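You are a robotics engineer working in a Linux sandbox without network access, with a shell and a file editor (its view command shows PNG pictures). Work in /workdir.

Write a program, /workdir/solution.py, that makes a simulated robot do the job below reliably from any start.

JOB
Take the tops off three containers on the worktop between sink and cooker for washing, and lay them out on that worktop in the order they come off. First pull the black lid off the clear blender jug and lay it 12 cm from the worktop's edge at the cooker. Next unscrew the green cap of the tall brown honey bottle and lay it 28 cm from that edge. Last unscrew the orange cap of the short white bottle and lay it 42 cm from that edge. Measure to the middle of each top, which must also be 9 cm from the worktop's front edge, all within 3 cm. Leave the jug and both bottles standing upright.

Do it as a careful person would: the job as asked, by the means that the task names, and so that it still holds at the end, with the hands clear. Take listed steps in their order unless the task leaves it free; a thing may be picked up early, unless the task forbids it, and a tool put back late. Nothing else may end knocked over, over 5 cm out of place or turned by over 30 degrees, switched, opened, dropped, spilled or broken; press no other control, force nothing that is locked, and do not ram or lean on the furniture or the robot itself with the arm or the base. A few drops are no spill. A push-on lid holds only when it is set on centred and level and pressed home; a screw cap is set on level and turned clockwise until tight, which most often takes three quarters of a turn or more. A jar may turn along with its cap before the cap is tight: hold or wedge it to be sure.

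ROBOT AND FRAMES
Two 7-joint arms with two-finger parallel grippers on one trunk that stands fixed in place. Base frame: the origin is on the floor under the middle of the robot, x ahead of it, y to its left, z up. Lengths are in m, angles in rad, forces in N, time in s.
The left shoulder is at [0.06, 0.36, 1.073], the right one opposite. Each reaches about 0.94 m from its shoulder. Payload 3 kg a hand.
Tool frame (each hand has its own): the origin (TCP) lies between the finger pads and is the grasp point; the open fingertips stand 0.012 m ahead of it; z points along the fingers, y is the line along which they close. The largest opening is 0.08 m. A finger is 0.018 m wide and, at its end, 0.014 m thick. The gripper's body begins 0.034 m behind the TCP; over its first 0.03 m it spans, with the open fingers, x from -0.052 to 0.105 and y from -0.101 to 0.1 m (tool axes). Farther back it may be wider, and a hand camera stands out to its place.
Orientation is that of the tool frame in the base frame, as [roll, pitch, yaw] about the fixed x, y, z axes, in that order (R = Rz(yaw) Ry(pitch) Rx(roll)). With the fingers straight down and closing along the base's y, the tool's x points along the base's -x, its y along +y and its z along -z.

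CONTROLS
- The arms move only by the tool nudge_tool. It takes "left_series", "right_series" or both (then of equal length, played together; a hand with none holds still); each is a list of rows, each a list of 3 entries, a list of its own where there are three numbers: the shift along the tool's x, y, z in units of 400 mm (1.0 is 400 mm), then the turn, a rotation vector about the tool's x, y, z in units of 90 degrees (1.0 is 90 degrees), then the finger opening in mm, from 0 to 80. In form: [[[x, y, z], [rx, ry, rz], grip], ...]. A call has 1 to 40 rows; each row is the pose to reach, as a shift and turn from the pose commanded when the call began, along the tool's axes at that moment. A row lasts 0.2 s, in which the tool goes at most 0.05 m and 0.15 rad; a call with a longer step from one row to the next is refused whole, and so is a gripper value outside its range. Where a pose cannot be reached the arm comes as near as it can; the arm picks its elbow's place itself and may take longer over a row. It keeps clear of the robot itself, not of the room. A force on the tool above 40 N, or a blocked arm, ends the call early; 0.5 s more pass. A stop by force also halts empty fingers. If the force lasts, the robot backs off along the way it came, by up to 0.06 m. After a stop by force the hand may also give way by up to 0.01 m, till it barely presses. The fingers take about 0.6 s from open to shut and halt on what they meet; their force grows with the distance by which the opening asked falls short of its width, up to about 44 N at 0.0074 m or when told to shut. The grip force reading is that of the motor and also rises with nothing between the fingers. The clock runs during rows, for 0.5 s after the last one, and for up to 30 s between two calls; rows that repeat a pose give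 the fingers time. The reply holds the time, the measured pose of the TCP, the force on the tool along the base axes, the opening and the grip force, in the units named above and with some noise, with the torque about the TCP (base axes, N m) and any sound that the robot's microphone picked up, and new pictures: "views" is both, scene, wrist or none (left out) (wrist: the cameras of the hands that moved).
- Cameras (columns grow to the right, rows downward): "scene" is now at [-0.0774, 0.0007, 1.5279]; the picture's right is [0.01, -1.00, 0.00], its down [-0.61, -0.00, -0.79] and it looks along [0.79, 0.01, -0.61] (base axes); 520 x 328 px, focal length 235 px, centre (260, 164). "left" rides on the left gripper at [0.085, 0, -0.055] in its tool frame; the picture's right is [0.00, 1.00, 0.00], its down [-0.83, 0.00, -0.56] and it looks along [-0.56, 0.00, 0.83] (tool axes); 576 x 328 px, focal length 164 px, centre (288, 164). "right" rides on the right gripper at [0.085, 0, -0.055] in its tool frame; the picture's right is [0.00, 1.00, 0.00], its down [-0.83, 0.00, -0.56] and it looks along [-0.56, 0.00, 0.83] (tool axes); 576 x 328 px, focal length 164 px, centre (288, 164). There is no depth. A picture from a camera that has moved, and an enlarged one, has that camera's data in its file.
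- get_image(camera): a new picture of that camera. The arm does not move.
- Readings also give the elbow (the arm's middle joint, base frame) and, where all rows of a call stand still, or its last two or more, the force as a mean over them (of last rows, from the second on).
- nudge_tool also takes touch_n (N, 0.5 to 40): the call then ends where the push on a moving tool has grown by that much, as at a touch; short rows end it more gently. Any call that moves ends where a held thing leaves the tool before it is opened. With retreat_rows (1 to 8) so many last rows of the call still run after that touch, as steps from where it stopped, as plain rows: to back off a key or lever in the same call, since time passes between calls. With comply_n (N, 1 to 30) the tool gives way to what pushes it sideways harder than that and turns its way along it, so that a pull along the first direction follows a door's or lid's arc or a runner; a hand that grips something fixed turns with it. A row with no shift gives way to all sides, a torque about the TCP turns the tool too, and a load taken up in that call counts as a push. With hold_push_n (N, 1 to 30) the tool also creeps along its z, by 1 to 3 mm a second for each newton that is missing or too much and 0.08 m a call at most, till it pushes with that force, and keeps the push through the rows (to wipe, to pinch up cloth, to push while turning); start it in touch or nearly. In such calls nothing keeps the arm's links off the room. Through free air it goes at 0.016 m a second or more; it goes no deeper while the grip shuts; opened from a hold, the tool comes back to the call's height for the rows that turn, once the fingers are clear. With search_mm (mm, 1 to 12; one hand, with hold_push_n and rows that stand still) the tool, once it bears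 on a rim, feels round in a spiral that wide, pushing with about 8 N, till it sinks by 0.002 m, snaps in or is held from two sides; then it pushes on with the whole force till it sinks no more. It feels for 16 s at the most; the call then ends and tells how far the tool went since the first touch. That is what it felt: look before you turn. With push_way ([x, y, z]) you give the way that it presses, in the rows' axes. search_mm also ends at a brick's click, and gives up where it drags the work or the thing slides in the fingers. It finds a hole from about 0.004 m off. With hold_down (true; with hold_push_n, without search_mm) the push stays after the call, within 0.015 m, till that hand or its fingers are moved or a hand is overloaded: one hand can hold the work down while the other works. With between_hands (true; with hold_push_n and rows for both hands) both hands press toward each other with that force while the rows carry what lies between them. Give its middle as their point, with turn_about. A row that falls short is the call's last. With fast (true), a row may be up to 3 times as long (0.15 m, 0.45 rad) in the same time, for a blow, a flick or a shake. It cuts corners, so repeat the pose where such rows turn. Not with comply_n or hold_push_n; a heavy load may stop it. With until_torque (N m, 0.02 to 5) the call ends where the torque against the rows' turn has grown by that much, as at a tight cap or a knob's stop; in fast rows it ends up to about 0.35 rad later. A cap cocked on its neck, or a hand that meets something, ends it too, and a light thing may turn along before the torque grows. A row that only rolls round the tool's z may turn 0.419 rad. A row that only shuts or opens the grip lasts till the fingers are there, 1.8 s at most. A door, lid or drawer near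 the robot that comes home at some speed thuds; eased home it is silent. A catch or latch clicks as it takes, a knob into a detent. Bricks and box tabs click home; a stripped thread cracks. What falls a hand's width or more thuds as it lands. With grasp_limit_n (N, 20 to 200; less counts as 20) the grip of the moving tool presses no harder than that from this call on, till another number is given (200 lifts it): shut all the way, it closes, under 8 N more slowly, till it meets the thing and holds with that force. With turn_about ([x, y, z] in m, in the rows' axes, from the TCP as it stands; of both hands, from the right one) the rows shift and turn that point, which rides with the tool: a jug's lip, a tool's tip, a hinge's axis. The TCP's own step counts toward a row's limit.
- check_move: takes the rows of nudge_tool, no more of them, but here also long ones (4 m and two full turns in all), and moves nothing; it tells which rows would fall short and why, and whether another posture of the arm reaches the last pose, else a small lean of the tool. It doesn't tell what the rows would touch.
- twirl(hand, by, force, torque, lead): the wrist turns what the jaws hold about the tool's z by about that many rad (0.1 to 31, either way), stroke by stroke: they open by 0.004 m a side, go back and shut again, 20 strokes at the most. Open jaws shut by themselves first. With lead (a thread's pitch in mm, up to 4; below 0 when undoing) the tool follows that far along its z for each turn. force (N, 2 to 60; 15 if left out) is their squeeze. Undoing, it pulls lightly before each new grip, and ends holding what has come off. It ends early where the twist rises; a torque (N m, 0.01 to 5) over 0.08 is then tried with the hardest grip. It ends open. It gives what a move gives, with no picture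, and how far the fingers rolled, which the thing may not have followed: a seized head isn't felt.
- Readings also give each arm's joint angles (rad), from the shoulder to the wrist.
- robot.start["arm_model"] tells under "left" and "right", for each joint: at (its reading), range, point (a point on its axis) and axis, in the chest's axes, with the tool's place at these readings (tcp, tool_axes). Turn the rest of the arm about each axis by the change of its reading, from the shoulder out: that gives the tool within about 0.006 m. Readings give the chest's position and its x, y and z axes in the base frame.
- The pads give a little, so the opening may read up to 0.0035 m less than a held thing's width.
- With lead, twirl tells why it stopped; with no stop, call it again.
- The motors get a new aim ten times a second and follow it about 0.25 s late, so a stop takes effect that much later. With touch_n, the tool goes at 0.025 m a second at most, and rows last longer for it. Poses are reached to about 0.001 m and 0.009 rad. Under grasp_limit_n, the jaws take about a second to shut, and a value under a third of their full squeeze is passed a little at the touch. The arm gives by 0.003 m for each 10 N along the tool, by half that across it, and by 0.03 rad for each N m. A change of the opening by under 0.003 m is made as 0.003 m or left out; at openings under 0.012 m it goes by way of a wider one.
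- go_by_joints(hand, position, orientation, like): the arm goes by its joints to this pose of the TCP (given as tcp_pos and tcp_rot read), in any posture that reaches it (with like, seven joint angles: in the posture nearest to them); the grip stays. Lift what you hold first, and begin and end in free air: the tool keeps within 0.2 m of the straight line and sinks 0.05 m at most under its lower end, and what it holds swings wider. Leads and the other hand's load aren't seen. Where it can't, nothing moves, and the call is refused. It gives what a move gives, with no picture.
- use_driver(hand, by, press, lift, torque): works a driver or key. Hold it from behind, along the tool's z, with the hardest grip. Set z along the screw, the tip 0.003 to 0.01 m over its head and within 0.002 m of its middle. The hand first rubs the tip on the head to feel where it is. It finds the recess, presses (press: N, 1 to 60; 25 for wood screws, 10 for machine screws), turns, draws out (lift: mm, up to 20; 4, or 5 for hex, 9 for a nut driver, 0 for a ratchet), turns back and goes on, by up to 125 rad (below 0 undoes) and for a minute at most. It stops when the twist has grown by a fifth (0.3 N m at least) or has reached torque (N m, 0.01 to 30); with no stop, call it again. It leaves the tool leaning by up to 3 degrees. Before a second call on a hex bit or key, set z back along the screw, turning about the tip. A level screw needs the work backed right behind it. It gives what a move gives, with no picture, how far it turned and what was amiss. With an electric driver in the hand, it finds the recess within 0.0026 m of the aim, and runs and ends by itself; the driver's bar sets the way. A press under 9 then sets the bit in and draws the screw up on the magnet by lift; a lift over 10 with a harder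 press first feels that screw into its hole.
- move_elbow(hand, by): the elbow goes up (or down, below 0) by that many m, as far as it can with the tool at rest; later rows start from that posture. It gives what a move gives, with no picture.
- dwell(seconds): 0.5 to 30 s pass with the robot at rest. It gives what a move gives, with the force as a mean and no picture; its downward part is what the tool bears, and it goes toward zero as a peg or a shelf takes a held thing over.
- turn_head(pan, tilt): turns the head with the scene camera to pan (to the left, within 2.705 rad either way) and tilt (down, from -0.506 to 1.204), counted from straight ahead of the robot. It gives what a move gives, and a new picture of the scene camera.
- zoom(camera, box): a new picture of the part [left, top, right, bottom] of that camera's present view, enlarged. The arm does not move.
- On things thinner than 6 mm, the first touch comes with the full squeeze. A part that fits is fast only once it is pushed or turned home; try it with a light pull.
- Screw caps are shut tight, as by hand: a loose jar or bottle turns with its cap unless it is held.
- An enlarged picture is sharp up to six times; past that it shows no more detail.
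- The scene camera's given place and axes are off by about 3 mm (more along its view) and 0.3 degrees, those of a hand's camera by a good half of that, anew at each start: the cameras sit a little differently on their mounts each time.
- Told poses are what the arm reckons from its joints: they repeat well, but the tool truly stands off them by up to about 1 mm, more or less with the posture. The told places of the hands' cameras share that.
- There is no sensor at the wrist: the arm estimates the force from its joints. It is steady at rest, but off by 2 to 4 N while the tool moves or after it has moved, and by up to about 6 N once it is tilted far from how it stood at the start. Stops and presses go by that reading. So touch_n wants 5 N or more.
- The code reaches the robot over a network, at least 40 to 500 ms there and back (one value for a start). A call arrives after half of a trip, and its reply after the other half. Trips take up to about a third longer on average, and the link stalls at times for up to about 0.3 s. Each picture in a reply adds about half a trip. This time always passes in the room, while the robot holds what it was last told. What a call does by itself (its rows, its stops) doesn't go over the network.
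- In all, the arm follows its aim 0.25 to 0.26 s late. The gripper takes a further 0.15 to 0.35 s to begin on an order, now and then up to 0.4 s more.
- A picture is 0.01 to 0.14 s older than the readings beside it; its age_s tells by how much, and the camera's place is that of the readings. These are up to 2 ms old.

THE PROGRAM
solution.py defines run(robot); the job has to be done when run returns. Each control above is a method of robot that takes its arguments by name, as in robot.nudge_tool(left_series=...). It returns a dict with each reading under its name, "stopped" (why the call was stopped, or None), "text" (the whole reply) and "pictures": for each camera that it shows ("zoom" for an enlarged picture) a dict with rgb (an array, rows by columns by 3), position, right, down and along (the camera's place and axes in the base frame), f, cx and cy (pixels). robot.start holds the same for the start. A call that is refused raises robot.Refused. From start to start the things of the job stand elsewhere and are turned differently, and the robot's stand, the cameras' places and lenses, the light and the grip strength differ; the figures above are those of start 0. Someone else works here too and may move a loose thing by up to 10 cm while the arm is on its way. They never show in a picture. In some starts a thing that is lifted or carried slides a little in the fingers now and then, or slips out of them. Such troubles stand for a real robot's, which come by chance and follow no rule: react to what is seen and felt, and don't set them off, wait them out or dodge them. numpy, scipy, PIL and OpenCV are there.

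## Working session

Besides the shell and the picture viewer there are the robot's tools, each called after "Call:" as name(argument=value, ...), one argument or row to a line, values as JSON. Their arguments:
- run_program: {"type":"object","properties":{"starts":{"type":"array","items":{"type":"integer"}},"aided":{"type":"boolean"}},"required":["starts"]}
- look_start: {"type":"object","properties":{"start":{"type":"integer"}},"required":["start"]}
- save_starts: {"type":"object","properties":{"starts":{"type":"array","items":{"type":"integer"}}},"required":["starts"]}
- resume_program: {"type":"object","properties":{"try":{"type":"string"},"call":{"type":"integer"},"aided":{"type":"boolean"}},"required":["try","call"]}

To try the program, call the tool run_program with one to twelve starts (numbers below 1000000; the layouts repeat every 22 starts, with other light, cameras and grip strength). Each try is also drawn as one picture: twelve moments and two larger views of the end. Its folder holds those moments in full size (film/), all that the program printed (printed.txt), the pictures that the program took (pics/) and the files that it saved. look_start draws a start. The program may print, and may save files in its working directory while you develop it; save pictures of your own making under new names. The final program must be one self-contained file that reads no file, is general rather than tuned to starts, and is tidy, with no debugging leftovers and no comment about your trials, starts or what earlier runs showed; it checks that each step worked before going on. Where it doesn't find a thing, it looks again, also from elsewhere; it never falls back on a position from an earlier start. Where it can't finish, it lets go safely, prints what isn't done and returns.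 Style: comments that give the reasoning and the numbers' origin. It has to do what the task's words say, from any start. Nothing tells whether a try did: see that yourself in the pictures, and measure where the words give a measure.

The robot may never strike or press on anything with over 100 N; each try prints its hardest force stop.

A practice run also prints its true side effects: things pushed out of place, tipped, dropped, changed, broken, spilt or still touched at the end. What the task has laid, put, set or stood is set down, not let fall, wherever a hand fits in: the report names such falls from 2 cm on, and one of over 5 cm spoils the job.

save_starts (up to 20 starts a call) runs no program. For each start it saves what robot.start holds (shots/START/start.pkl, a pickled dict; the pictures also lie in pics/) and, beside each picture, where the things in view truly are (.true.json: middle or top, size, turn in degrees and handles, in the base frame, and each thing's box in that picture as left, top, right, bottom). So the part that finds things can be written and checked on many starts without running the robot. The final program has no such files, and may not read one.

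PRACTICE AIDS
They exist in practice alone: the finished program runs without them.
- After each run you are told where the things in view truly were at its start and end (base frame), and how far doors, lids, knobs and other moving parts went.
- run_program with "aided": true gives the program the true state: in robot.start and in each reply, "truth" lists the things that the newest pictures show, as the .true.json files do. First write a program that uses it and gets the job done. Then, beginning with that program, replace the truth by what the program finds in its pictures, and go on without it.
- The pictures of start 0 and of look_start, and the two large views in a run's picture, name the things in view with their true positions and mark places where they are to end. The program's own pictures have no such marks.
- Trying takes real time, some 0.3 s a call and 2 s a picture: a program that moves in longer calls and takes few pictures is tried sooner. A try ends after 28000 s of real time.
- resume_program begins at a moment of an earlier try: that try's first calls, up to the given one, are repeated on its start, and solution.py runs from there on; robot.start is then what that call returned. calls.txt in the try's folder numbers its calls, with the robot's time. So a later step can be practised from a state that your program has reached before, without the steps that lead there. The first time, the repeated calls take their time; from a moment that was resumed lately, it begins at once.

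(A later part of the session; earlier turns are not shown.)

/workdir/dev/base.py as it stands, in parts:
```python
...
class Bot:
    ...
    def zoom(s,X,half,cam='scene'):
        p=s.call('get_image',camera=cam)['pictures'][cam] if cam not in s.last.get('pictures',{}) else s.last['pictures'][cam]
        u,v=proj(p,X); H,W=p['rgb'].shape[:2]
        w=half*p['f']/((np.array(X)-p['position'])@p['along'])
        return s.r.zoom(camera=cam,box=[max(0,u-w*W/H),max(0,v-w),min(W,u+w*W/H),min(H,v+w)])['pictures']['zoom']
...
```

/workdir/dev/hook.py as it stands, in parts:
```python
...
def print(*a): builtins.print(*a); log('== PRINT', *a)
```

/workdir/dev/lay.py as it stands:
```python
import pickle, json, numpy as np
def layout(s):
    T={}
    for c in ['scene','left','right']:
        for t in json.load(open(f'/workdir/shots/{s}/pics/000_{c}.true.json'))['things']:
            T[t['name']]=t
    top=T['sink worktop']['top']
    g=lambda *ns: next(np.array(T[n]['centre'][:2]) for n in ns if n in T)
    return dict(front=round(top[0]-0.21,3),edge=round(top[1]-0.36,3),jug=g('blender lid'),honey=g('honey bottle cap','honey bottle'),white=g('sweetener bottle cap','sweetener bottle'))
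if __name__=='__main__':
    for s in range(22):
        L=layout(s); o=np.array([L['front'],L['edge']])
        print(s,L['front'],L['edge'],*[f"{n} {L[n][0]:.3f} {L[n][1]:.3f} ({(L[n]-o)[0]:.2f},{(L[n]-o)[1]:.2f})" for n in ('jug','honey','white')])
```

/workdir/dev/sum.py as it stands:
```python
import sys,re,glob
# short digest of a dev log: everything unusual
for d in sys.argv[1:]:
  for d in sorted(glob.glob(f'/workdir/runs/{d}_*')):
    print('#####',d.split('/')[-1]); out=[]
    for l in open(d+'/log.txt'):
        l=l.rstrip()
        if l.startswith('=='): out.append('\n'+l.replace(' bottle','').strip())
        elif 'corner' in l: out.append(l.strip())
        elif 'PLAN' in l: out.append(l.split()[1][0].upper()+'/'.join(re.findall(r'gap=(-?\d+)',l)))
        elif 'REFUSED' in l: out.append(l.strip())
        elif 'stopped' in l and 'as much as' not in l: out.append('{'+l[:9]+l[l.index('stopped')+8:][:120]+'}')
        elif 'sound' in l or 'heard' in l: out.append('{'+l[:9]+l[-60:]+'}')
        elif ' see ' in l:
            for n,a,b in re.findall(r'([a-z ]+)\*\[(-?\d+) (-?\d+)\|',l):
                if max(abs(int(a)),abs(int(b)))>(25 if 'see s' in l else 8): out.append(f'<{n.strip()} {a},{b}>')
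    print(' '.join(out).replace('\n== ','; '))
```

Call:
run_program(
  starts=[100,101,102,103,104,105,106,107,108,109],
  aided=true,
)

```text
start 100: the program ran to its end; ended at 382 s after 213 calls; force stops 0; side effects: none; picture: runs/016_start100/film.png
truly, at the start (base frame, m): blender lid middle [0.85, -0.148, 1.14], turned -105.0 degrees; sink worktop top [0.78, 0.02, 0.9], turned -90.0 degrees; honey bottle middle [0.914, 0.008, 1.006], turned -120.0 degrees; honey bottle cap middle [0.914, 0.008, 1.108], turned -120.0 degrees; sweetener bottle middle [0.702, 0.256, 0.958], turned -38.0 degrees; sweetener bottle cap middle [0.702, 0.256, 1.011], turned -38.0 degrees; blender jug middle [0.85, -0.175, 1.015], turned -90.0 degrees
truly, at the end (base frame, m): blender lid middle [0.661, -0.217, 0.918], turned -105.0 degrees; sink worktop top [0.78, 0.02, 0.9], turned -90.0 degrees; honey bottle middle [0.914, 0.008, 1.006], turned -114.0 degrees; honey bottle cap middle [0.66, -0.057, 0.908], turned -81.0 degrees; sweetener bottle middle [0.702, 0.255, 0.958], turned -38.0 degrees; sweetener bottle cap middle [0.66, 0.083, 0.908], turned -95.0 degrees; front left burner knob middle [0.531, -0.43, 0.838], turned to 0.0 degrees (shut 0.0, open 160.0)
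truly, parts that move: cutlery drawer slides from 0 (shut) to 390 (open) mm: 0 at the start, 0 to 0 on the way, 0 at the end; front left burner knob turns from 0 (shut) to 160 (open) degrees: 0 at the start, 0 to 0 on the way, 0 at the end; back left burner knob turns from 0 (shut) to 160 (open) degrees: 0 at the start, 0 to 0 on the way, 0 at the end; soap dispenser pump slides from 0 (shut) to 13 (open) mm: -0 at the start, -0 to -0 on the way, -0 at the end; utensil drawer slides from 0 (shut) to 390 (open) mm: 0 at the start, 0 to 0 on the way, 0 at the end; cold tap turns from 0 (shut) to 70 (open) degrees: 0 at the start, 0 to 0 on the way, 0 at the end
A try to take off the orange cap and lay it down failed: the orange cap slipped from the fingers.
The three tops are laid out.

start 101: the program ran to its end; ended at 373 s after 212 calls; force stops 0; side effects: none; picture: runs/016_start101/film.png
truly, at the start (base frame, m): blender lid middle [0.874, -0.19, 1.14], turned -105.0 degrees; sink worktop top [0.78, 0.02, 0.9], turned -90.0 degrees; honey bottle middle [0.935, 0.178, 1.006], turned 125.0 degrees; honey bottle cap middle [0.935, 0.178, 1.108], turned 126.0 degrees; sweetener bottle middle [0.735, 0.212, 0.958], turned -120.0 degrees; sweetener bottle cap middle [0.735, 0.212, 1.011], turned -120.0 degrees
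truly, at the end (base frame, m): blender lid middle [0.66, -0.218, 0.918], turned -106.0 degrees; sink worktop top [0.78, 0.02, 0.9], turned -90.0 degrees; honey bottle middle [0.935, 0.178, 1.006], turned 126.0 degrees; honey bottle cap middle [0.657, -0.057, 0.908], turned 94.0 degrees; sweetener bottle middle [0.736, 0.212, 0.958], turned -122.0 degrees; sweetener bottle cap middle [0.663, 0.081, 0.908], turned -121.0 degrees; front left burner knob middle [0.531, -0.43, 0.838], turned to 0.0 degrees (shut 0.0, open 160.0)
truly, parts that move: front left burner knob turns from 0 (shut) to 160 (open) degrees: 0 at the start, 0 to 0 on the way, 0 at the end; cutlery drawer slides from 0 (shut) to 390 (open) mm: 0 at the start, 0 to 0 on the way, 0 at the end; back left burner knob turns from 0 (shut) to 160 (open) degrees: 0 at the start, 0 to 0 on the way, 0 at the end; soap dispenser pump slides from 0 (shut) to 13 (open) mm: -0 at the start, -0 to -0 on the way, -0 at the end; cold tap turns from 0 (shut) to 70 (open) degrees: 0 at the start, 0 to 0 on the way, 0 at the end; utensil drawer slides from 0 (shut) to 390 (open) mm: 0 at the start, 0 to 0 on the way, 0 at the end
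A try to take off the green cap and lay it down failed: the green cap slipped from the fingers.
A try to take off the orange cap and lay it down failed: the orange cap slipped from the fingers.
The three tops are laid out.

start 102: the program ran to its end; ended at 405 s after 227 calls; force stops 0; side effects: none; picture: runs/016_start102/film.png
truly, at the start (base frame, m): blender lid middle [0.85, -0.113, 1.14], turned -105.0 degrees; sink worktop top [0.78, 0.07, 0.9], turned -90.0 degrees; honey bottle middle [0.751, 0.27, 1.006], turned 95.0 degrees; honey bottle cap middle [0.751, 0.27, 1.108], turned 95.0 degrees; sweetener bottle middle [0.644, 0.223, 0.958], turned 77.0 degrees; sweetener bottle cap middle [0.644, 0.223, 1.011], turned 77.0 degrees
truly, at the end (base frame, m): blender lid middle [0.663, -0.165, 0.918], turned -105.0 degrees; sink worktop top [0.78, 0.07, 0.9], turned -90.0 degrees; honey bottle middle [0.752, 0.271, 1.006], turned 95.0 degrees; honey bottle cap middle [0.665, -0.007, 0.908], turned 119.0 degrees; sweetener bottle middle [0.645, 0.223, 0.958], turned 77.0 degrees; sweetener bottle cap middle [0.664, 0.134, 0.908], turned 83.0 degrees; front left burner knob middle [0.531, -0.38, 0.838], turned to 0.0 degrees (shut 0.0, open 160.0)
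truly, parts that move: front left burner knob turns from 0 (shut) to 160 (open) degrees: 0 at the start, 0 to 0 on the way, 0 at the end; cutlery drawer slides from 0 (shut) to 390 (open) mm: 0 at the start, 0 to 0 on the way, 0 at the end; back left burner knob turns from 0 (shut) to 160 (open) degrees: 0 at the start, 0 to 0 on the way, 0 at the end; soap dispenser pump slides from 0 (shut) to 13 (open) mm: -0 at the start, -0 to -0 on the way, -0 at the end; cold tap turns from 0 (shut) to 70 (open) degrees: 0 at the start, 0 to 0 on the way, 0 at the end; utensil drawer slides from 0 (shut) to 390 (open) mm: 0 at the start, 0 to 0 on the way, 0 at the end
The three tops are laid out.

start 103: the program ran to its end; ended at 323 s after 184 calls; force stops 0; side effects: none; picture: runs/016_start103/film.png
truly, at the start (base frame, m): blender lid middle [0.8, -0.125, 1.14], turned -105.0 degrees; sink worktop top [0.73, 0.02, 0.9], turned -90.0 degrees; honey bottle middle [0.835, 0.254, 1.006], turned -140.0 degrees; honey bottle cap middle [0.835, 0.254, 1.108], turned -140.0 degrees; sweetener bottle middle [0.601, 0.334, 0.958], turned -85.0 degrees; sweetener bottle cap middle [0.601, 0.334, 1.011], turned -85.0 degrees
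truly, at the end (base frame, m): blender lid middle [0.611, -0.217, 0.918], turned -105.0 degrees; sink worktop top [0.73, 0.02, 0.9], turned -90.0 degrees; honey bottle middle [0.835, 0.254, 1.006], turned -139.0 degrees; honey bottle cap middle [0.609, -0.057, 0.908], turned -107.0 degrees; sweetener bottle middle [0.602, 0.334, 0.958], turned -85.0 degrees; sweetener bottle cap middle [0.609, 0.083, 0.908], turned -125.0 degrees; front left burner knob middle [0.481, -0.43, 0.838], turned to 0.0 degrees (shut 0.0, open 160.0)
truly, parts that move: cutlery drawer slides from 0 (shut) to 390 (open) mm: 0 at the start, 0 to 0 on the way, 0 at the end; front left burner knob turns from 0 (shut) to 160 (open) degrees: 0 at the start, 0 to 0 on the way, 0 at the end; back left burner knob turns from 0 (shut) to 160 (open) degrees: 0 at the start, 0 to 0 on the way, 0 at the end; soap dispenser pump slides from 0 (shut) to 13 (open) mm: -0 at the start, -0 to -0 on the way, -0 at the end; cold tap turns from 0 (shut) to 70 (open) degrees: 0 at the start, 0 to 0 on the way, 0 at the end; hot tap turns from 0 (shut) to 70 (open) degrees: 0 at the start, 0 to 0 on the way, 0 at the end; utensil drawer slides from 0 (shut) to 390 (open) mm: 0 at the start, 0 to 0 on the way, 0 at the end
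The three tops are laid out.

start 104: the program ran to its end; ended at 421 s after 227 calls; force stops 0; side effects: none; picture: runs/016_start104/film.png
truly, at the start (base frame, m): blender lid middle [0.8, -0.16, 1.14], turned -105.0 degrees; sink worktop top [0.73, 0.02, 0.9], turned -90.0 degrees; honey bottle middle [0.816, 0.216, 1.006], turned 37.0 degrees; honey bottle cap middle [0.816, 0.216, 1.108], turned 37.0 degrees; sweetener bottle middle [0.845, 0.056, 0.958], turned 74.0 degrees; sweetener bottle cap middle [0.845, 0.056, 1.011], turned 73.0 degrees
truly, at the end (base frame, m): blender lid middle [0.612, -0.218, 0.918], turned -105.0 degrees; sink worktop top [0.73, 0.02, 0.9], turned -90.0 degrees; honey bottle middle [0.815, 0.215, 1.006], turned 36.0 degrees; honey bottle cap middle [0.612, -0.059, 0.908], turned 24.0 degrees; sweetener bottle middle [0.844, 0.057, 0.958], turned 72.0 degrees; sweetener bottle cap middle [0.612, 0.082, 0.908], turned 106.0 degrees; blender jug middle [0.8, -0.187, 1.015], turned -90.0 degrees; front left burner knob middle [0.481, -0.43, 0.838], turned to 0.0 degrees (shut 0.0, open 160.0)
truly, parts that move: front left burner knob turns from 0 (shut) to 160 (open) degrees: 0 at the start, 0 to 0 on the way, 0 at the end; cutlery drawer slides from 0 (shut) to 390 (open) mm: 0 at the start, 0 to 0 on the way, 0 at the end; back left burner knob turns from 0 (shut) to 160 (open) degrees: 0 at the start, 0 to 0 on the way, 0 at the end; soap dispenser pump slides from 0 (shut) to 13 (open) mm: -0 at the start, -0 to -0 on the way, -0 at the end; cold tap turns from 0 (shut) to 70 (open) degrees: 0 at the start, 0 to 0 on the way, 0 at the end; utensil drawer slides from 0 (shut) to 390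 (open) mm: 0 at the start, 0 to 0 on the way, 0 at the end
The three tops are laid out.

start 105: the program ran to its end; ended at 433 s after 247 calls; force stops 0; side effects: none; picture: runs/016_start105/film.png
truly, at the start (base frame, m): blender lid middle [0.8, -0.09, 1.14], turned -105.0 degrees; sink worktop top [0.73, 0.02, 0.9], turned -90.0 degrees; honey bottle middle [0.895, 0.228, 1.006], turned 14.0 degrees; honey bottle cap middle [0.895, 0.228, 1.108], turned 14.0 degrees; sweetener bottle middle [0.793, 0.231, 0.958], turned 15.0 degrees; sweetener bottle cap middle [0.793, 0.231, 1.011], turned 15.0 degrees
truly, at the end (base frame, m): blender lid middle [0.611, -0.217, 0.918], turned -105.0 degrees; sink worktop top [0.73, 0.02, 0.9], turned -90.0 degrees; honey bottle middle [0.895, 0.228, 1.006], turned 15.0 degrees; honey bottle cap middle [0.61, -0.057, 0.908], turned 54.0 degrees; sweetener bottle middle [0.794, 0.231, 0.958], turned 15.0 degrees; sweetener bottle cap middle [0.612, 0.083, 0.908], turned 44.0 degrees; front left burner knob middle [0.481, -0.43, 0.838], turned to 0.0 degrees (shut 0.0, open 160.0)
truly, parts that move: cutlery drawer slides from 0 (shut) to 390 (open) mm: 0 at the start, 0 to 0 on the way, 0 at the end; front left burner knob turns from 0 (shut) to 160 (open) degrees: 0 at the start, 0 to 0 on the way, 0 at the end; back left burner knob turns from 0 (shut) to 160 (open) degrees: 0 at the start, 0 to 0 on the way, 0 at the end; soap dispenser pump slides from 0 (shut) to 13 (open) mm: -0 at the start, -0 to -0 on the way, -0 at the end; cold tap turns from 0 (shut) to 70 (open) degrees: 0 at the start, 0 to 0 on the way, 0 at the end; hot tap turns from 0 (shut) to 70 (open) degrees: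 0 at the start, 0 to 0 on the way, 0 at the end; utensil drawer slides from 0 (shut) to 390 (open) mm: 0 at the start, 0 to 0 on the way, 0 at the end
The three tops are laid out.

start 106: the program ran to its end; ended at 335 s after 190 calls; force stops 0; side effects: none; picture: runs/016_start106/film.png
truly, at the start (base frame, m): blender lid middle [0.8, -0.059, 1.14], turned -105.0 degrees; sink worktop top [0.73, 0.07, 0.9], turned -90.0 degrees; honey bottle middle [0.736, 0.172, 1.006], turned -94.0 degrees; honey bottle cap middle [0.736, 0.172, 1.108], turned -94.0 degrees; sweetener bottle middle [0.9, 0.332, 0.958], turned 173.0 degrees; sweetener bottle cap middle [0.9, 0.332, 1.011], turned 173.0 degrees
truly, at the end (base frame, m): blender lid middle [0.612, -0.166, 0.918], turned -105.0 degrees; sink worktop top [0.73, 0.07, 0.9], turned -90.0 degrees; honey bottle middle [0.736, 0.172, 1.006], turned -94.0 degrees; honey bottle cap middle [0.612, -0.006, 0.908], turned -72.0 degrees; sweetener bottle middle [0.899, 0.331, 0.958], turned 173.0 degrees; sweetener bottle cap middle [0.612, 0.134, 0.908], turned -78.0 degrees; front left burner knob middle [0.481, -0.38, 0.838], turned to 0.0 degrees (shut 0.0, open 160.0)
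truly, parts that move: cutlery drawer slides from 0 (shut) to 390 (open) mm: 0 at the start, 0 to 0 on the way, 0 at the end; front left burner knob turns from 0 (shut) to 160 (open) degrees: 0 at the start, 0 to 0 on the way, 0 at the end; back left burner knob turns from 0 (shut) to 160 (open) degrees: 0 at the start, 0 to 0 on the way, 0 at the end; soap dispenser pump slides from 0 (shut) to 13 (open) mm: -0 at the start, -0 to -0 on the way, -0 at the end; utensil drawer slides from 0 (shut) to 390 (open) mm: 0 at the start, 0 to 0 on the way, 0 at the end; cold tap turns from 0 (shut) to 70 (open) degrees: 0 at the start, 0 to 0 on the way, 0 at the end; hot tap turns from 0 (shut) to 70 (open) degrees: 0 at the start, 0 to 0 on the way, 0 at the end
The three tops are laid out.

start 107: the program ran to its end; ended at 419 s after 266 calls; force stops 0; side effects: none; picture: runs/016_start107/film.png
truly, at the start (base frame, m): blender lid middle [0.85, -0.155, 1.14], turned -105.0 degrees; sink worktop top [0.78, 0.02, 0.9], turned -90.0 degrees; honey bottle middle [0.753, 0.044, 1.006], turned 166.0 degrees; honey bottle cap middle [0.753, 0.044, 1.108], turned 166.0 degrees; sweetener bottle middle [0.78, 0.327, 0.958], turned -99.0 degrees; sweetener bottle cap middle [0.78, 0.327, 1.011], turned -99.0 degrees
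truly, at the end (base frame, m): blender lid middle [0.663, -0.218, 0.918], turned -105.0 degrees; sink worktop top [0.78, 0.02, 0.9], turned -90.0 degrees; honey bottle middle [0.753, 0.044, 1.006], turned 156.0 degrees; honey bottle cap middle [0.664, -0.059, 0.908], turned -177.0 degrees; sweetener bottle middle [0.78, 0.327, 0.958], turned -106.0 degrees; sweetener bottle cap middle [0.663, 0.083, 0.908], turned -64.0 degrees; front left burner knob middle [0.531, -0.43, 0.838], turned to 0.0 degrees (shut 0.0, open 160.0)
truly, parts that move: front left burner knob turns from 0 (shut) to 160 (open) degrees: 0 at the start, 0 to 0 on the way, 0 at the end; cutlery drawer slides from 0 (shut) to 390 (open) mm: 0 at the start, 0 to 0 on the way, 0 at the end; back left burner knob turns from 0 (shut) to 160 (open) degrees: 0 at the start, 0 to 0 on the way, 0 at the end; soap dispenser pump slides from 0 (shut) to 13 (open) mm: -0 at the start, -0 to -0 on the way, -0 at the end; utensil drawer slides from 0 (shut) to 390 (open) mm: 0 at the start, 0 to 0 on the way, 0 at the end; cold tap turns from 0 (shut) to 70 (open) degrees: 0 at the start, 0 to 0 on the way, 0 at the end; hot tap turns from 0 (shut) to 70 (open) degrees: 0 at the start, 0 to 0 on the way, 0 at the end
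A try to put the honey bottle back failed: the open honey bottle slipped from the fingers.
A try to put the white bottle back failed: the open white bottle slipped from the fingers.
The three tops are laid out.

start 108: the program ran to its end; ended at 445 s after 227 calls; force stops 0; side effects: none; picture: runs/016_start108/film.png
truly, at the start (base frame, m): blender lid middle [0.85, -0.083, 1.14], turned -105.0 degrees; sink worktop top [0.78, 0.02, 0.9], turned -90.0 degrees; honey bottle middle [0.894, 0.347, 1.006], turned -6.0 degrees; honey bottle cap middle [0.894, 0.347, 1.108], turned -6.0 degrees; sweetener bottle middle [0.838, 0.216, 0.958], turned -7.0 degrees; sweetener bottle cap middle [0.838, 0.216, 1.011], turned -7.0 degrees
truly, at the end (base frame, m): blender lid middle [0.665, -0.218, 0.918], turned -105.0 degrees; sink worktop top [0.78, 0.02, 0.9], turned -90.0 degrees; honey bottle middle [0.893, 0.347, 1.006], turned -2.0 degrees; honey bottle cap middle [0.662, -0.059, 0.908], turned 33.0 degrees; sweetener bottle middle [0.837, 0.216, 0.958], turned -4.0 degrees; sweetener bottle cap middle [0.663, 0.082, 0.908], turned -69.0 degrees; front left burner knob middle [0.531, -0.43, 0.838], turned to 0.0 degrees (shut 0.0, open 160.0)
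truly, parts that move: cutlery drawer slides from 0 (shut) to 390 (open) mm: 0 at the start, 0 to 0 on the way, 0 at the end; front left burner knob turns from 0 (shut) to 160 (open) degrees: 0 at the start, 0 to 0 on the way, 0 at the end; back left burner knob turns from 0 (shut) to 160 (open) degrees: 0 at the start, 0 to 0 on the way, 0 at the end; soap dispenser pump slides from 0 (shut) to 13 (open) mm: -0 at the start, -0 to -0 on the way, -0 at the end; cold tap turns from 0 (shut) to 70 (open) degrees: 0 at the start, 0 to 0 on the way, 0 at the end; hot tap turns from 0 (shut) to 70 (open) degrees: 0 at the start, 0 to 0 on the way, 0 at the end; utensil drawer slides from 0 (shut) to 390 (open) mm: 0 at the start, 0 to 0 on the way, 0 at the end
The three tops are laid out.

start 109: the program ran to its end; ended at 349 s after 183 calls; force stops 0; side effects: none; picture: runs/016_start109/film.png
truly, at the start (base frame, m): blender lid middle [0.85, -0.059, 1.14], turned -105.0 degrees; sink worktop top [0.78, 0.07, 0.9], turned -90.0 degrees; honey bottle middle [0.658, 0.285, 1.006], turned 170.0 degrees; honey bottle cap middle [0.658, 0.285, 1.108], turned 171.0 degrees; sweetener bottle middle [0.826, 0.095, 0.958], turned 79.0 degrees; sweetener bottle cap middle [0.826, 0.095, 1.011], turned 79.0 degrees
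truly, at the end (base frame, m): blender lid middle [0.66, -0.167, 0.918], turned -105.0 degrees; sink worktop top [0.78, 0.07, 0.9], turned -90.0 degrees; honey bottle middle [0.658, 0.285, 1.006], turned 170.0 degrees; honey bottle cap middle [0.657, -0.01, 0.908], turned 174.0 degrees; sweetener bottle middle [0.825, 0.096, 0.958], turned 80.0 degrees; sweetener bottle cap middle [0.66, 0.132, 0.908], turned 52.0 degrees; front left burner knob middle [0.531, -0.38, 0.838], turned to 0.0 degrees (shut 0.0, open 160.0)
truly, parts that move: cutlery drawer slides from 0 (shut) to 390 (open) mm: 0 at the start, 0 to 0 on the way, 0 at the end; front left burner knob turns from 0 (shut) to 160 (open) degrees: 0 at the start, 0 to 0 on the way, 0 at the end; back left burner knob turns from 0 (shut) to 160 (open) degrees: 0 at the start, 0 to 0 on the way, 0 at the end; utensil drawer slides from 0 (shut) to 390 (open) mm: 0 at the start, 0 to 0 on the way, 0 at the end; soap dispenser pump slides from 0 (shut) to 13 (open) mm: -0 at the start, -0 to -0 on the way, -0 at the end
The three tops are laid out.
```

```bash
cd /workdir && python dev/sum.py 016 | sed 's/the commanded pose is now the measured one//; s/ ; PRINT The three tops are laid out.//; s/PRINT A try to [a-z ]*failed://g' | cut -c1-640; grep -h 'TRUE blender lid' runs/012_start13/log.txt | head -1;  head -30 runs/016_start101/log.txt | grep -v 'TRUE [^b]' | cut -c1-200
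```

```text
##### 016_start100
corner 0.5704 -0.3369 0 3 ; carry jug C17 O-6820/-14 O23/26 ; carry honey C12 O40/29 ; unscrew honey L27 ; carry open honey C25 O40/15 ; unscrew white L27 { 319.4 l in row 6 (left hand): the held thing left the tool;  heard: thud} ;  the orange cap slipped from the fingers. ; let_go left R21 ; let_go right ; search_for orange cap ; carry orange cap C40 ; check_all
##### 016_start101
corner 0.5714 -0.3390 1 1 ; carry jug C18 O-7154/-2479 O23/26 ; carry honey C40 O40/29 ; unscrew honey L27 { 189.3 l in row 9 (left hand): the held thing left the tool; } ;  the green cap slipped from the fingers. ; let_go left R-5472 ; let_go right ; search_for green cap ; carry open honey C40 O40/15 ; unscrew white L27 { 323.1 l in row 5 (left hand): the held thing left the tool; the commanded pose is now the measured one} ;  the orange cap slipped from the fingers. ; let_go left R22 ; let_go right ; search_for orange cap ; carry orange cap C40 ; check_all
##### 016_start102
corner 0.5739 -0.2859 4 4 ; carry jug C18 O20/-39 O12/26 ; carry honey C40 O16/26 ; unscrew honey L27 ; carry open honey C40 O-18/15 O15/30 ; carry white C19 O14/30 ; unscrew white L27 ; carry open white C18 ; check_all
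##### 016_start103
corner 0.5187 -0.3371 -1 3 ; carry jug C17 O-7127/-838 O40/29 ; carry honey C40 O40/30 ; unscrew honey L27 ; carry open honey C40 O40/15 ; unscrew white L27 ; check_all
##### 016_start104
corner 0.5217 -0.3376 2 2 ; carry jug C17 O-4652/-136 O26/26 ; carry honey C40 O40/30 ; unscrew honey L27 ; carry open honey C40 O-5970/-11 O40/15 ; carry white C30 O40/15 ; unscrew white L27 ; carry open white C30 ; check_all
##### 016_start105
corner 0.5207 -0.3374 1 3 ; carry jug C17 O-7046/-1960 O26/26 ; carry honey C27 O40/30 ; unscrew honey L27 ; carry green cap C40 ; carry open honey C31 O-36/-8 O40/15 ; carry white C40 O40/15 ; unscrew white L27 ; carry open white C40 ; check_all
##### 016_start106
corner 0.5224 -0.2858 2 4 ; carry jug C17 O13/27 ; unscrew honey L27 O-7211/-6092 O40/15 ; carry white C32 O40/15 ; unscrew white L27 ; carry open white C31 ; check_all
##### 016_start107
corner 0.5733 -0.3381 3 2 ; carry jug C17 O-3766/0 O23/26 ; carry honey C40 O40/28 ; unscrew honey L27 ; carry open honey C40 ;  the open honey slipped from the fingers. ; let_go left R19 ; let_go right ; search_for open honey ; carry open honey C40 O25/-1102 O40/15 ; carry white C40 O40/15 ; unscrew white L25 ; carry open white C40 { 377.4 l in row 2 (left hand): the held thing left the tool; } ;  the open white slipped from the fingers. ; let_go left R20 ; let_go right ; search_for open white ; carry open white C40 ; check_all
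##### 016_start108
corner 0.5729 -0.3382 3 2 ; carry jug C17 O-7010/-7518 O24/25 ; carry honey C40 O40/29 ; unscrew honey L27 ; carry open honey C40 O-6934/-681 O40/15 ; carry white C40 O40/15 ; unscrew white L27 ; carry open white C40 ; check_all
##### 016_start109
corner 0.5707 -0.2874 1 3 ; carry jug C18 O23/25 ; unscrew honey L27 O-6944/15 O15/30 ; carry white C18 O15/30 ; unscrew white L27 ; carry open white C16 ; check_all
      TRUE blender lid [0.874, -0.19, 1.14] -105.0 0
      TRUE blender lid [0.874, -0.19, 1.14] -105.0 0
   5.8 l go_by 0  p=0.4196 0.4800 1.3298 F=0 -0 1 oF=-1 -1 0 w=0.08 g=0.0 q=-0.21 -0.98 -0.13 2.54 0.22 0.75 -3.57 
      POSTURE wanted 0.07 -1.04 -0.32 2.54 -0.16 0.75 -3.30
  11.9 r go_by 0  p=0.4198 -0.4798 1.3299 F=0 -2 -0 oF=-1 0 0 w=0.08 g=0.1 q=-0.22 -0.98 -0.13 2.54 0.22 0.76 -3.58 
      POSTURE wanted 0.07 -1.04 -0.32 2.54 -0.16 0.75 -3.30
  15.9 r go_by 0  p=0.4986 -0.2360 1.2500 F=2 -2 -0 oF=-1 -1 0 w=0.08 g=0.1 q=0.30 -0.73 -0.03 2.63 -0.20 0.38 -2.92 
   corner 0.5714 -0.3390 1 1
      see sZ jug*[10 -2|0.79|57] honey bottle*[8 -0|0.93|43] white bottle*[11 0|0.94|28]
      see r jug*[1 -1|0.50|33] honey bottle-[8 -0|0.00|43] white bottle*[3 6|0.95|10]
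  18.6 r go_by 0  p=0.4194 -0.4803 1.3303 F=3 -0 -1 oF=-0 -0 1 w=0.08 g=0.1 q=-0.22 -0.98 -0.13 2.54 0.23 0.76 -3.59 
      POSTURE wanted 0.07 -1.04 -0.32 2.54 -0.16 0.75 -3.30
  21.1 l go_by 0  p=0.4931 0.1440 1.2501 F=-1 1 0 oF=2 -1 -1 w=0.08 g=0.1 q=0.32 -0.60 0.18 2.46 -0.51 0.58 -2.30 
      see l jug-[1 -1|0.24|33] honey bottle-[8 -0|0.00|43] white bottle*[-1 0|1.00|5]
      see lZ white bottle*[-2 -0|1.00|5]
  24.2 l go_by 0  p=0.4197 0.4804 1.3301 F=-0 -1 -0 oF=2 -1 -1 w=0.08 g=0.0 q=-0.22 -0.98 -0.13 2.54 0.22 0.76 -3.58 
      POSTURE wanted 0.07 -1.04 -0.32 2.54 -0.16 0.75 -3.30
  26.5 r go_by 0  p=0.4727 -0.1945 1.2500 F=2 -3 -1 oF=-1 -0 1 w=0.08 g=0.0 q=0.29 -0.75 0.13 2.58 -0.43 0.56 -2.45 
      see r jug-[1 -1|0.08|33] honey bottle-[8 -0|0.00|43] white bottle[-2 -0|0.96|5]
  29.3 r go_by 0  p=0.4199 -0.4807 1.3304 F=2 -2 -2 oF=-0 0 2 w=0.08 g=0.2 q=-0.22 -0.98 -0.13 2.54 0.22 0.75 -3.58 
      POSTURE wanted 0.07 -1.04 -0.32 2.54 -0.16 0.75 -3.30
      TRUE blender jug [0.874, -0.217, 1.015] -90.0 0
  31.9 l go_by 0  p=0.6850 0.0891 1.2495 F=-0 1 1 oF=2 -2 -2 w=0.08 g=0.0 q=0.34 0.02 0.10 1.87 -0.64 0.56 -2.28 
      POSTURE wanted 0.40 0.02 0.04 1.87 -0.64 0.56 -2.27
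      see l jug*[1 -1|0.61|19] honey bottle*[-2 1|0.97|6] white bottle*[-1 1|1.00|4]
      see lZ honey bottle*[-2 -0|0.97|6]
== carry jug 
```

```bash
cd /workdir && F='s/ oF=[-0-9 ]*w=/ w=/; s/; the commanded pose[^h]*//; s/stopped in row/stop/; s/the force on the tool changed.*/TOUCH/'; awk '/== unscrew honey/{f=1} f' runs/016_start101/log.txt | awk '/PLAN lay/{g=1} g' | sed "$F" | grep -v POSTURE | cut -c1-190 | head -17; echo ---105;  awk '/== unscrew honey/{f=1} f' runs/016_start105/log.txt | awk '/PLAN lay/{g=1} g' | sed "$F" | grep -v POSTURE | cut -c1-190 | head -16; echo ---107; awk '/== carry open honey/{f=1} f' runs/016_start107/log.txt | sed "$F" | grep -v 'POSTURE\| see' | cut -c1-150 | head -20; echo; awk '/== carry open white/{f=1} f' runs/016_start107/log.txt | sed "$F" | grep -v 'POSTURE\| see' | cut -c1-150 | head -16; grep -h 'TRUE blender lid' runs/012_start13/log.txt | head -1; python -c "
import sys; sys.path.insert(0,'dev')
from lay import layout
print([ (s,round(layout(s)['jug'][0]-layout(s)['front'],3)) for s in range(22)])"
```

```text
   PLAN lay gap=27 at=0.661 -0.059 0.931 yaw=67 pitch=90 2s
      TRUE honey bottle cap [0.612, 0.004, 1.153] 81.0 0
 186.7 l nudge 5  p=0.6116 0.0043 1.1589 F=-1 0 -0 w=0.0347 g=44.3 q=0.54 0.32 0.04 1.42 -0.01 1.41 -1.70 
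      TRUE honey bottle cap [0.657, -0.057, 0.908] 94.0 0
 189.3 l nudge 9  p=0.6614 -0.0590 0.9311 F=0 -2 1 w=0.0 g=32.3 q=0.62 0.72 -0.01 1.37 0.02 1.05 -1.38 stop 9 (left hand): the held thing left the toolhe measured one
== PRINT A try to take off the green cap and lay it down failed: the green cap slipped from the fingers.
== let_go left
 190.1 l nudge 1  p=0.6614 -0.0590 0.9313 F=0 -2 1 w=0.0 g=32.3 q=0.62 0.72 -0.01 1.37 0.02 1.05 -1.38 
 193.1 l nudge 5  p=0.6614 -0.0589 0.9313 F=0 -2 1 w=0.08 g=0.0 q=0.62 0.72 -0.01 1.37 0.02 1.05 -1.38 
   PLAN retreat gap=-5472 at=0.661 -0.059 1.250 yaw=67 pitch=90 1s
 197.3 l nudge14  p=0.6612 -0.0586 1.1852 F=0 -1 -0 w=0.08 g=0.1 q=0.61 0.88 0.01 0.42 0.00 1.84 -1.36 
== let_go right
== search_for green cap
 201.5 l go_by 0  p=0.4200 0.4796 1.3301 F=0 -1 1 w=0.08 g=0.1 q=0.11 -1.05 -0.34 2.54 -0.21 0.76 -3.26 
      see sZ open jug-[1 -1|0.47|4] open honey bottle[0 0|1.29|4] white bottle[-1 1|0.95|4] lid[2 -2|0.73|7] green cap*[8 1|0.99|20]
 206.5 r go_by 0  p=0.6632 -0.0483 1.2500 F=1 -0 -0 w=0.08 g=0.0 q=0.51 0.02 0.02 1.85 -0.69 0.62 -2.18 
      see r open jug[1 -1|0.79|4] open honey bottle[0 0|0.79|4] white bottle[-1 1|0.97|4] lid[2 -2|0.59|7] green cap*[-1 -0|0.98|4]
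---105
   PLAN lay gap=27 at=0.611 -0.057 0.931 yaw=135 pitch=90 1s
      TRUE honey bottle cap [0.593, 0.04, 1.153] 6.0 0
 185.3 l nudge 6  p=0.5936 0.0410 1.1588 F=-1 -1 1 w=0.0343 g=41.8 q=0.38 0.19 0.17 1.60 -0.03 1.35 -1.05 
      TRUE honey bottle cap [0.611, -0.057, 0.926] 53.0 1
 187.7 l nudge 9  p=0.6109 -0.0567 0.9312 F=-1 -0 1 w=0.0343 g=41.6 q=0.59 0.58 0.07 1.62 -0.04 0.94 -0.11 
      TRUE honey bottle cap [0.611, -0.058, 0.908] 53.0 0
 190.6 l nudge 9T p=0.6108 -0.0575 0.9136 F=-1 0 1 w=0.0343 g=41.7 q=0.59 0.60 0.07 1.62 -0.04 0.92 -0.11 stop 9 (left hand): TOUCH
 191.6 l nudge 2T p=0.6108 -0.0575 0.9135 F=-3 1 8 w=0.0343 g=41.0 q=0.59 0.60 0.07 1.62 -0.04 0.92 -0.11 
 192.4 l nudge 1  p=0.6109 -0.0575 0.9136 F=-1 -0 1 w=0.0343 g=41.4 q=0.59 0.60 0.07 1.62 -0.04 0.92 -0.11 
      TRUE honey bottle cap [0.625, -0.044, 0.908] 54.0 0
 195.4 l nudge 5  p=0.6109 -0.0575 0.9135 F=-1 0 0 w=0.0796 g=0.1 q=0.59 0.60 0.07 1.62 -0.04 0.92 -0.11 
 196.8 l nudge 4  p=0.6110 -0.0567 0.9711 F=-0 0 -0 w=0.0796 g=0.1 q=0.59 0.53 0.07 1.58 -0.04 1.02 -0.12 
      see l open jug-[-0 -1|0.33|4] open honey bottle-[0 -0|0.00|4] white bottle-[3 -0|0.00|5] lid[-2 1|0.49|10] green cap*[0 -0|1.00|3]
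      see lZ green cap*[0 -0|1.00|3]
 199.5 l nudge 8  p=0.5885 -0.0399 1.2496 F=0 -1 1 w=0.0796 g=0.0 q=0.58 0.41 0.10 1.05 -0.04 1.68 -0.12 
== carry green cap 
---107
== carry open honey bottle 
   PLAN carry gap=40 at=0.661 0.160 1.111 yaw=22 pitch=57 1s
 194.4 l go_by 0  p=0.6328 0.1490 1.2501 F=1 -1 1 w=0.0798 g=0.1 q=0.67 -0.08 -0.21 1.85 -0.51 1.02 -2.12 
 196.2 l nudge 4  p=0.6423 0.1534 1.1567 F=3 -1 2 w=0.0798 g=0.0 q=0.64 -0.03 -0.22 2.02 -0.57 0.81 -2.02 
 199.1 l nudge10T p=0.6609 0.1615 1.1110 F=1 -2 0 w=0.0798 g=0.1 q=0.61 0.05 -0.23 2.04 -0.58 0.70 -2.00 
 200.7 l nudge 2  p=0.6609 0.1615 1.1110 F=1 -2 0 w=0.0296 g=46.6 q=0.61 0.05 -0.23 2.04 -0.58 0.70 -2.00 
 201.7 l nudge 2  p=0.6601 0.1611 1.1273 F=-1 -1 2 w=0.0304 g=0.1 q=0.61 0.04 -0.23 2.02 -0.57 0.74 -2.02 
      TRUE honey bottle [0.728, 0.063, 1.008] 158.0 19
 203.5 l nudge 6  p=0.7395 0.0452 1.1261 F=2 -0 1 w=0.0026 g=46.3 q=0.57 0.42 -0.07 1.48 -0.51 0.93 -2.01 
== PRINT A try to put the honey bottle back failed: the open honey bottle slipped from the fingers.
== let_go left
 204.2 l nudge 1  p=0.7397 0.0450 1.1261 F=1 -1 1 w=0.0026 g=46.4 q=0.57 0.42 -0.07 1.48 -0.51 0.93 -2.01 
      TRUE honey bottle [0.718, 0.08, 1.009] 157.0 8
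 206.6 l nudge 5  p=0.7394 0.0452 1.1263 F=0 -1 1 w=0.0801 g=0.0 q=0.57 0.42 -0.07 1.48 -0.51 0.93 -2.01 
   PLAN retreat gap=19 at=0.716 0.036 1.250 yaw=22 pitch=57 1s
      TRUE honey bottle [0.71, 0.093, 1.006] 156.0 0
 209.1 l nudge 6  p=0.7161 0.0359 1.2497 F=0 -3 2 w=0.0801 g=0.0 q=0.59 0.37 -0.04 1.25 -0.47 1.20 -2.11 
== let_go right
== search_for open honey bottle
 212.2 l go_by 0  p=0.4195 0.4796 1.3298 F=3 -4 0 w=0.0801 g=0.1 q=0.11 -1.05 -0.34 2.54 -0.20 0.75 -3.26 

== carry open white bottle 
   PLAN carry gap=40 at=0.697 0.261 1.014 yaw=21 pitch=72 2s
 368.1 l go_by 0  p=0.6504 0.2433 1.2499 F=-1 0 1 w=0.0798 g=0.0 q=0.37 -0.03 -0.12 1.72 -0.20 1.20 -2.47 
 370.6 l nudge 7  p=0.6760 0.2555 1.0594 F=0 -1 3 w=0.0798 g=0.1 q=0.33 0.12 -0.13 2.03 -0.23 0.74 -2.42 
 373.6 l nudge10T p=0.6954 0.2640 1.0139 F=0 -1 1 w=0.0798 g=0.1 q=0.30 0.23 -0.14 2.01 -0.22 0.65 -2.44 
 375.2 l nudge 2  p=0.6954 0.2638 1.0141 F=0 0 1 w=0.0296 g=45.8 q=0.30 0.23 -0.14 2.01 -0.22 0.65 -2.44 
      TRUE sweetener bottle [0.695, 0.264, 0.973] -105.0 0
 376.2 l nudge 2  p=0.6953 0.2637 1.0290 F=1 -1 -1 w=0.0296 g=45.7 q=0.30 0.21 -0.13 2.00 -0.22 0.68 -2.44 
      TRUE sweetener bottle [0.709, 0.272, 0.958] -106.0 0
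 377.4 l nudge 2  p=0.7286 0.2818 1.0284 F=-0 0 1 w=0.0 g=35.6 q=0.27 0.29 -0.13 1.88 -0.18 0.71 -2.51 stop 2 (left hand): the held thing left the too
== PRINT A try to put the white bottle back failed: the open white bottle slipped from the fingers.
== let_go left
 378.2 l nudge 1  p=0.7284 0.2818 1.0287 F=-1 0 1 w=0.0 g=35.9 q=0.27 0.29 -0.13 1.88 -0.18 0.71 -2.51 
 380.8 l nudge 5  p=0.7284 0.2818 1.0287 F=-1 0 1 w=0.0801 g=0.2 q=0.27 0.29 -0.13 1.88 -0.18 0.71 -2.51 
   PLAN retreat gap=20 at=0.688 0.266 1.250 yaw=21 pitch=72 0s
 383.6 l nudge10  p=0.6872 0.2648 1.2497 F=1 -0 2 w=0.0801 g=0.1 q=0.28 0.07 -0.09 1.60 -0.17 1.21 -2.54 
      TRUE blender lid [0.874, -0.19, 1.14] -105.0 0
[(0, np.float64(0.28)), (1, np.float64(0.28)), (2, np.float64(0.28)), (3, np.float64(0.28)), (4, np.float64(0.28)), (5, np.float64(0.28)), (6, np.float64(0.28)), (7, np.float64(0.28)), (8, np.float64(0.28)), (9, np.float64(0.28)), (10, np.float64(0.28)), (11, np.float64(0.28)), (12, np.float64(0.28)), (13, np.float64(0.304)), (14, np.float64(0.28)), (15, np.float64(0.28)), (16, np.float64(0.28)), (17, np.float64(0.28)), (18, np.float64(0.28)), (19, np.float64(0.28)), (20, np.float64(0.28)), (21, np.float64(0.28))]
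```

```bash
cd /workdir && grep -n ' 19[0-9]\.[0-9] s' runs/016_start105/calls.txt | head; cat > solution.py <<'E'
import numpy as np
from PIL import Image
def run(robot):
    ims=[]
    def show(tag, r):
        r2 = robot.zoom(camera='left', box=[190,150,390,264])
        ims.append(r2['pictures']['zoom']['rgb'])
        t=[t for t in r2.get('truth',[]) if t['name']=='honey bottle cap']
        print(tag, r['clock'], r['left_gripper_width'], r['left_grasp_force'], r['left_tcp_pos'], t and t[0]['centre'], r['stopped'])
    def g(*os): return robot.nudge_tool(left_series=[[[0,0,0],[0,0,0],o] for o in os])
    for o in (30,34,38,44,55,80): show(o, g(o))
    Image.fromarray(np.vstack([np.hstack(ims[:3]),np.hstack(ims[3:])])).save('rel.png')
E
```

```text
102:102 190.6 s nudge_tool
103:103 191.6 s nudge_tool
104:104 192.4 s nudge_tool
105:105 195.4 s nudge_tool
106:106 196.8 s nudge_tool
107:107 196.9 s get_image
108:108 197.2 s zoom
109:109 199.5 s nudge_tool
```

Call:
resume_program(
  try="016_start105",
  call=104,
  aided=true,
)

```text
start 105: the program ran to its end; ended at 201 s after 12 calls; force stops 0; side effects: honey bottle was pushed out of place; picture: runs/017_start105/film.png
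truly, at the start (base frame, m): blender lid middle [0.8, -0.09, 1.14], turned -105.0 degrees; sink worktop top [0.73, 0.02, 0.9], turned -90.0 degrees; honey bottle middle [0.895, 0.228, 1.006], turned 14.0 degrees; honey bottle cap middle [0.895, 0.228, 1.108], turned 14.0 degrees; sweetener bottle middle [0.793, 0.231, 0.958], turned 15.0 degrees; sweetener bottle cap middle [0.793, 0.231, 1.011], turned 15.0 degrees
truly, at the end (base frame, m): blender lid middle [0.611, -0.217, 0.918], turned -105.0 degrees; sink worktop top [0.73, 0.02, 0.9], turned -90.0 degrees; honey bottle middle [0.608, 0.2, 1.006], turned 14.0 degrees; honey bottle cap middle [0.611, -0.058, 0.908], turned 53.0 degrees; sweetener bottle middle [0.793, 0.231, 0.958], turned 15.0 degrees; sweetener bottle cap middle [0.793, 0.231, 1.011], turned 15.0 degrees; blender jug middle [0.8, -0.117, 1.015], turned -90.0 degrees; cutlery drawer middle [0.722, -0.016, 0.738], slid to 0.0 (shut 0.0, open 0.39); utensil drawer middle [0.722, -0.016, 0.545], slid to 0.0 (shut 0.0, open 0.39); wooden block middle [0.986, -0.145, 0.987], turned -75.0 degrees; front left burner knob middle [0.481, -0.43, 0.838], turned to 0.0 degrees (shut 0.0, open 160.0); travel cup middle [1.01, -0.005, 0.954], turned -90.0 degrees; travel cup lid middle [1.01, -0.005, 1.014], turned -90.0 degrees
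truly, parts that move: cutlery drawer slides from 0 (shut) to 390 (open) mm: 0 at the start, 0 to 0 on the way, 0 at the end; front left burner knob turns from 0 (shut) to 160 (open) degrees: 0 at the start, 0 to 0 on the way, 0 at the end; back left burner knob turns from 0 (shut) to 160 (open) degrees: 0 at the start, 0 to 0 on the way, 0 at the end; soap dispenser pump slides from 0 (shut) to 13 (open) mm: -0 at the start, -0 to -0 on the way, -0 at the end; cold tap turns from 0 (shut) to 70 (open) degrees: 0 at the start, 0 to 0 on the way, 0 at the end; hot tap turns from 0 (shut) to 70 (open) degrees: 0 at the start, 0 to 0 on the way, 0 at the end; utensil drawer slides from 0 (shut) to 390 (open) mm: 0 at the start, 0 to 0 on the way, 0 at the end
30 193.7 0.0345 26.2 [0.6105, -0.0573, 0.9135] [0.611, -0.058, 0.908] None
34 195.2 0.035 6.1 [0.6106, -0.0573, 0.9135] [0.611, -0.058, 0.908] None
38 196.7 0.0381 0.1 [0.6106, -0.0573, 0.9135] [0.611, -0.058, 0.908] None
44 198.0 0.044 0.1 [0.6105, -0.0573, 0.9135] [0.611, -0.058, 0.908] None
55 199.4 0.055 0.0 [0.6106, -0.0573, 0.9135] [0.611, -0.058, 0.908] None
80 200.6 0.0801 0.1 [0.6106, -0.0573, 0.9135] [0.611, -0.058, 0.908] None
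```

```bash
cd /workdir && cat > solution.py <<'E'
def run(robot):
    def g(*os): return robot.nudge_tool(left_series=[[[0,0,0],[0,0,0],o] for o in os])
    print(g(40,40)['left_gripper_width']); g(80,80)
    print([t['centre'] for t in robot.get_image(camera='left').get('truth',[]) if t['name']=='honey bottle cap'])
E
```

```text
(no output)
```

Call:
resume_program(
  try="016_start105",
  call=104,
  aided=true,
)

```text
start 105: the program ran to its end; ended at 196 s after 3 calls; force stops 0; side effects: honey bottle was pushed out of place; picture: runs/018_start105/film.png
truly, at the start (base frame, m): blender lid middle [0.8, -0.09, 1.14], turned -105.0 degrees; sink worktop top [0.73, 0.02, 0.9], turned -90.0 degrees; honey bottle middle [0.895, 0.228, 1.006], turned 14.0 degrees; honey bottle cap middle [0.895, 0.228, 1.108], turned 14.0 degrees; sweetener bottle middle [0.793, 0.231, 0.958], turned 15.0 degrees; sweetener bottle cap middle [0.793, 0.231, 1.011], turned 15.0 degrees
truly, at the end (base frame, m): blender lid middle [0.611, -0.217, 0.918], turned -105.0 degrees; sink worktop top [0.73, 0.02, 0.9], turned -90.0 degrees; honey bottle middle [0.608, 0.2, 1.006], turned 14.0 degrees; honey bottle cap middle [0.611, -0.057, 0.908], turned 53.0 degrees; blender jug middle [0.8, -0.117, 1.015], turned -90.0 degrees; cutlery drawer middle [0.722, -0.016, 0.738], slid to 0.0 (shut 0.0, open 0.39); utensil drawer middle [0.722, -0.016, 0.545], slid to 0.0 (shut 0.0, open 0.39); wooden block middle [0.986, -0.145, 0.987], turned -75.0 degrees; front left burner knob middle [0.481, -0.43, 0.838], turned to 0.0 degrees (shut 0.0, open 160.0); travel cup middle [1.01, -0.005, 0.954], turned -90.0 degrees; travel cup lid middle [1.01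, -0.005, 1.014], turned -90.0 degrees
truly, parts that move: cutlery drawer slides from 0 (shut) to 390 (open) mm: 0 at the start, 0 to 0 on the way, 0 at the end; utensil drawer slides from 0 (shut) to 390 (open) mm: 0 at the start, 0 to 0 on the way, 0 at the end; front left burner knob turns from 0 (shut) to 160 (open) degrees: 0 at the start, 0 to 0 on the way, 0 at the end
0.0405
[[0.611, -0.057, 0.908]]
```

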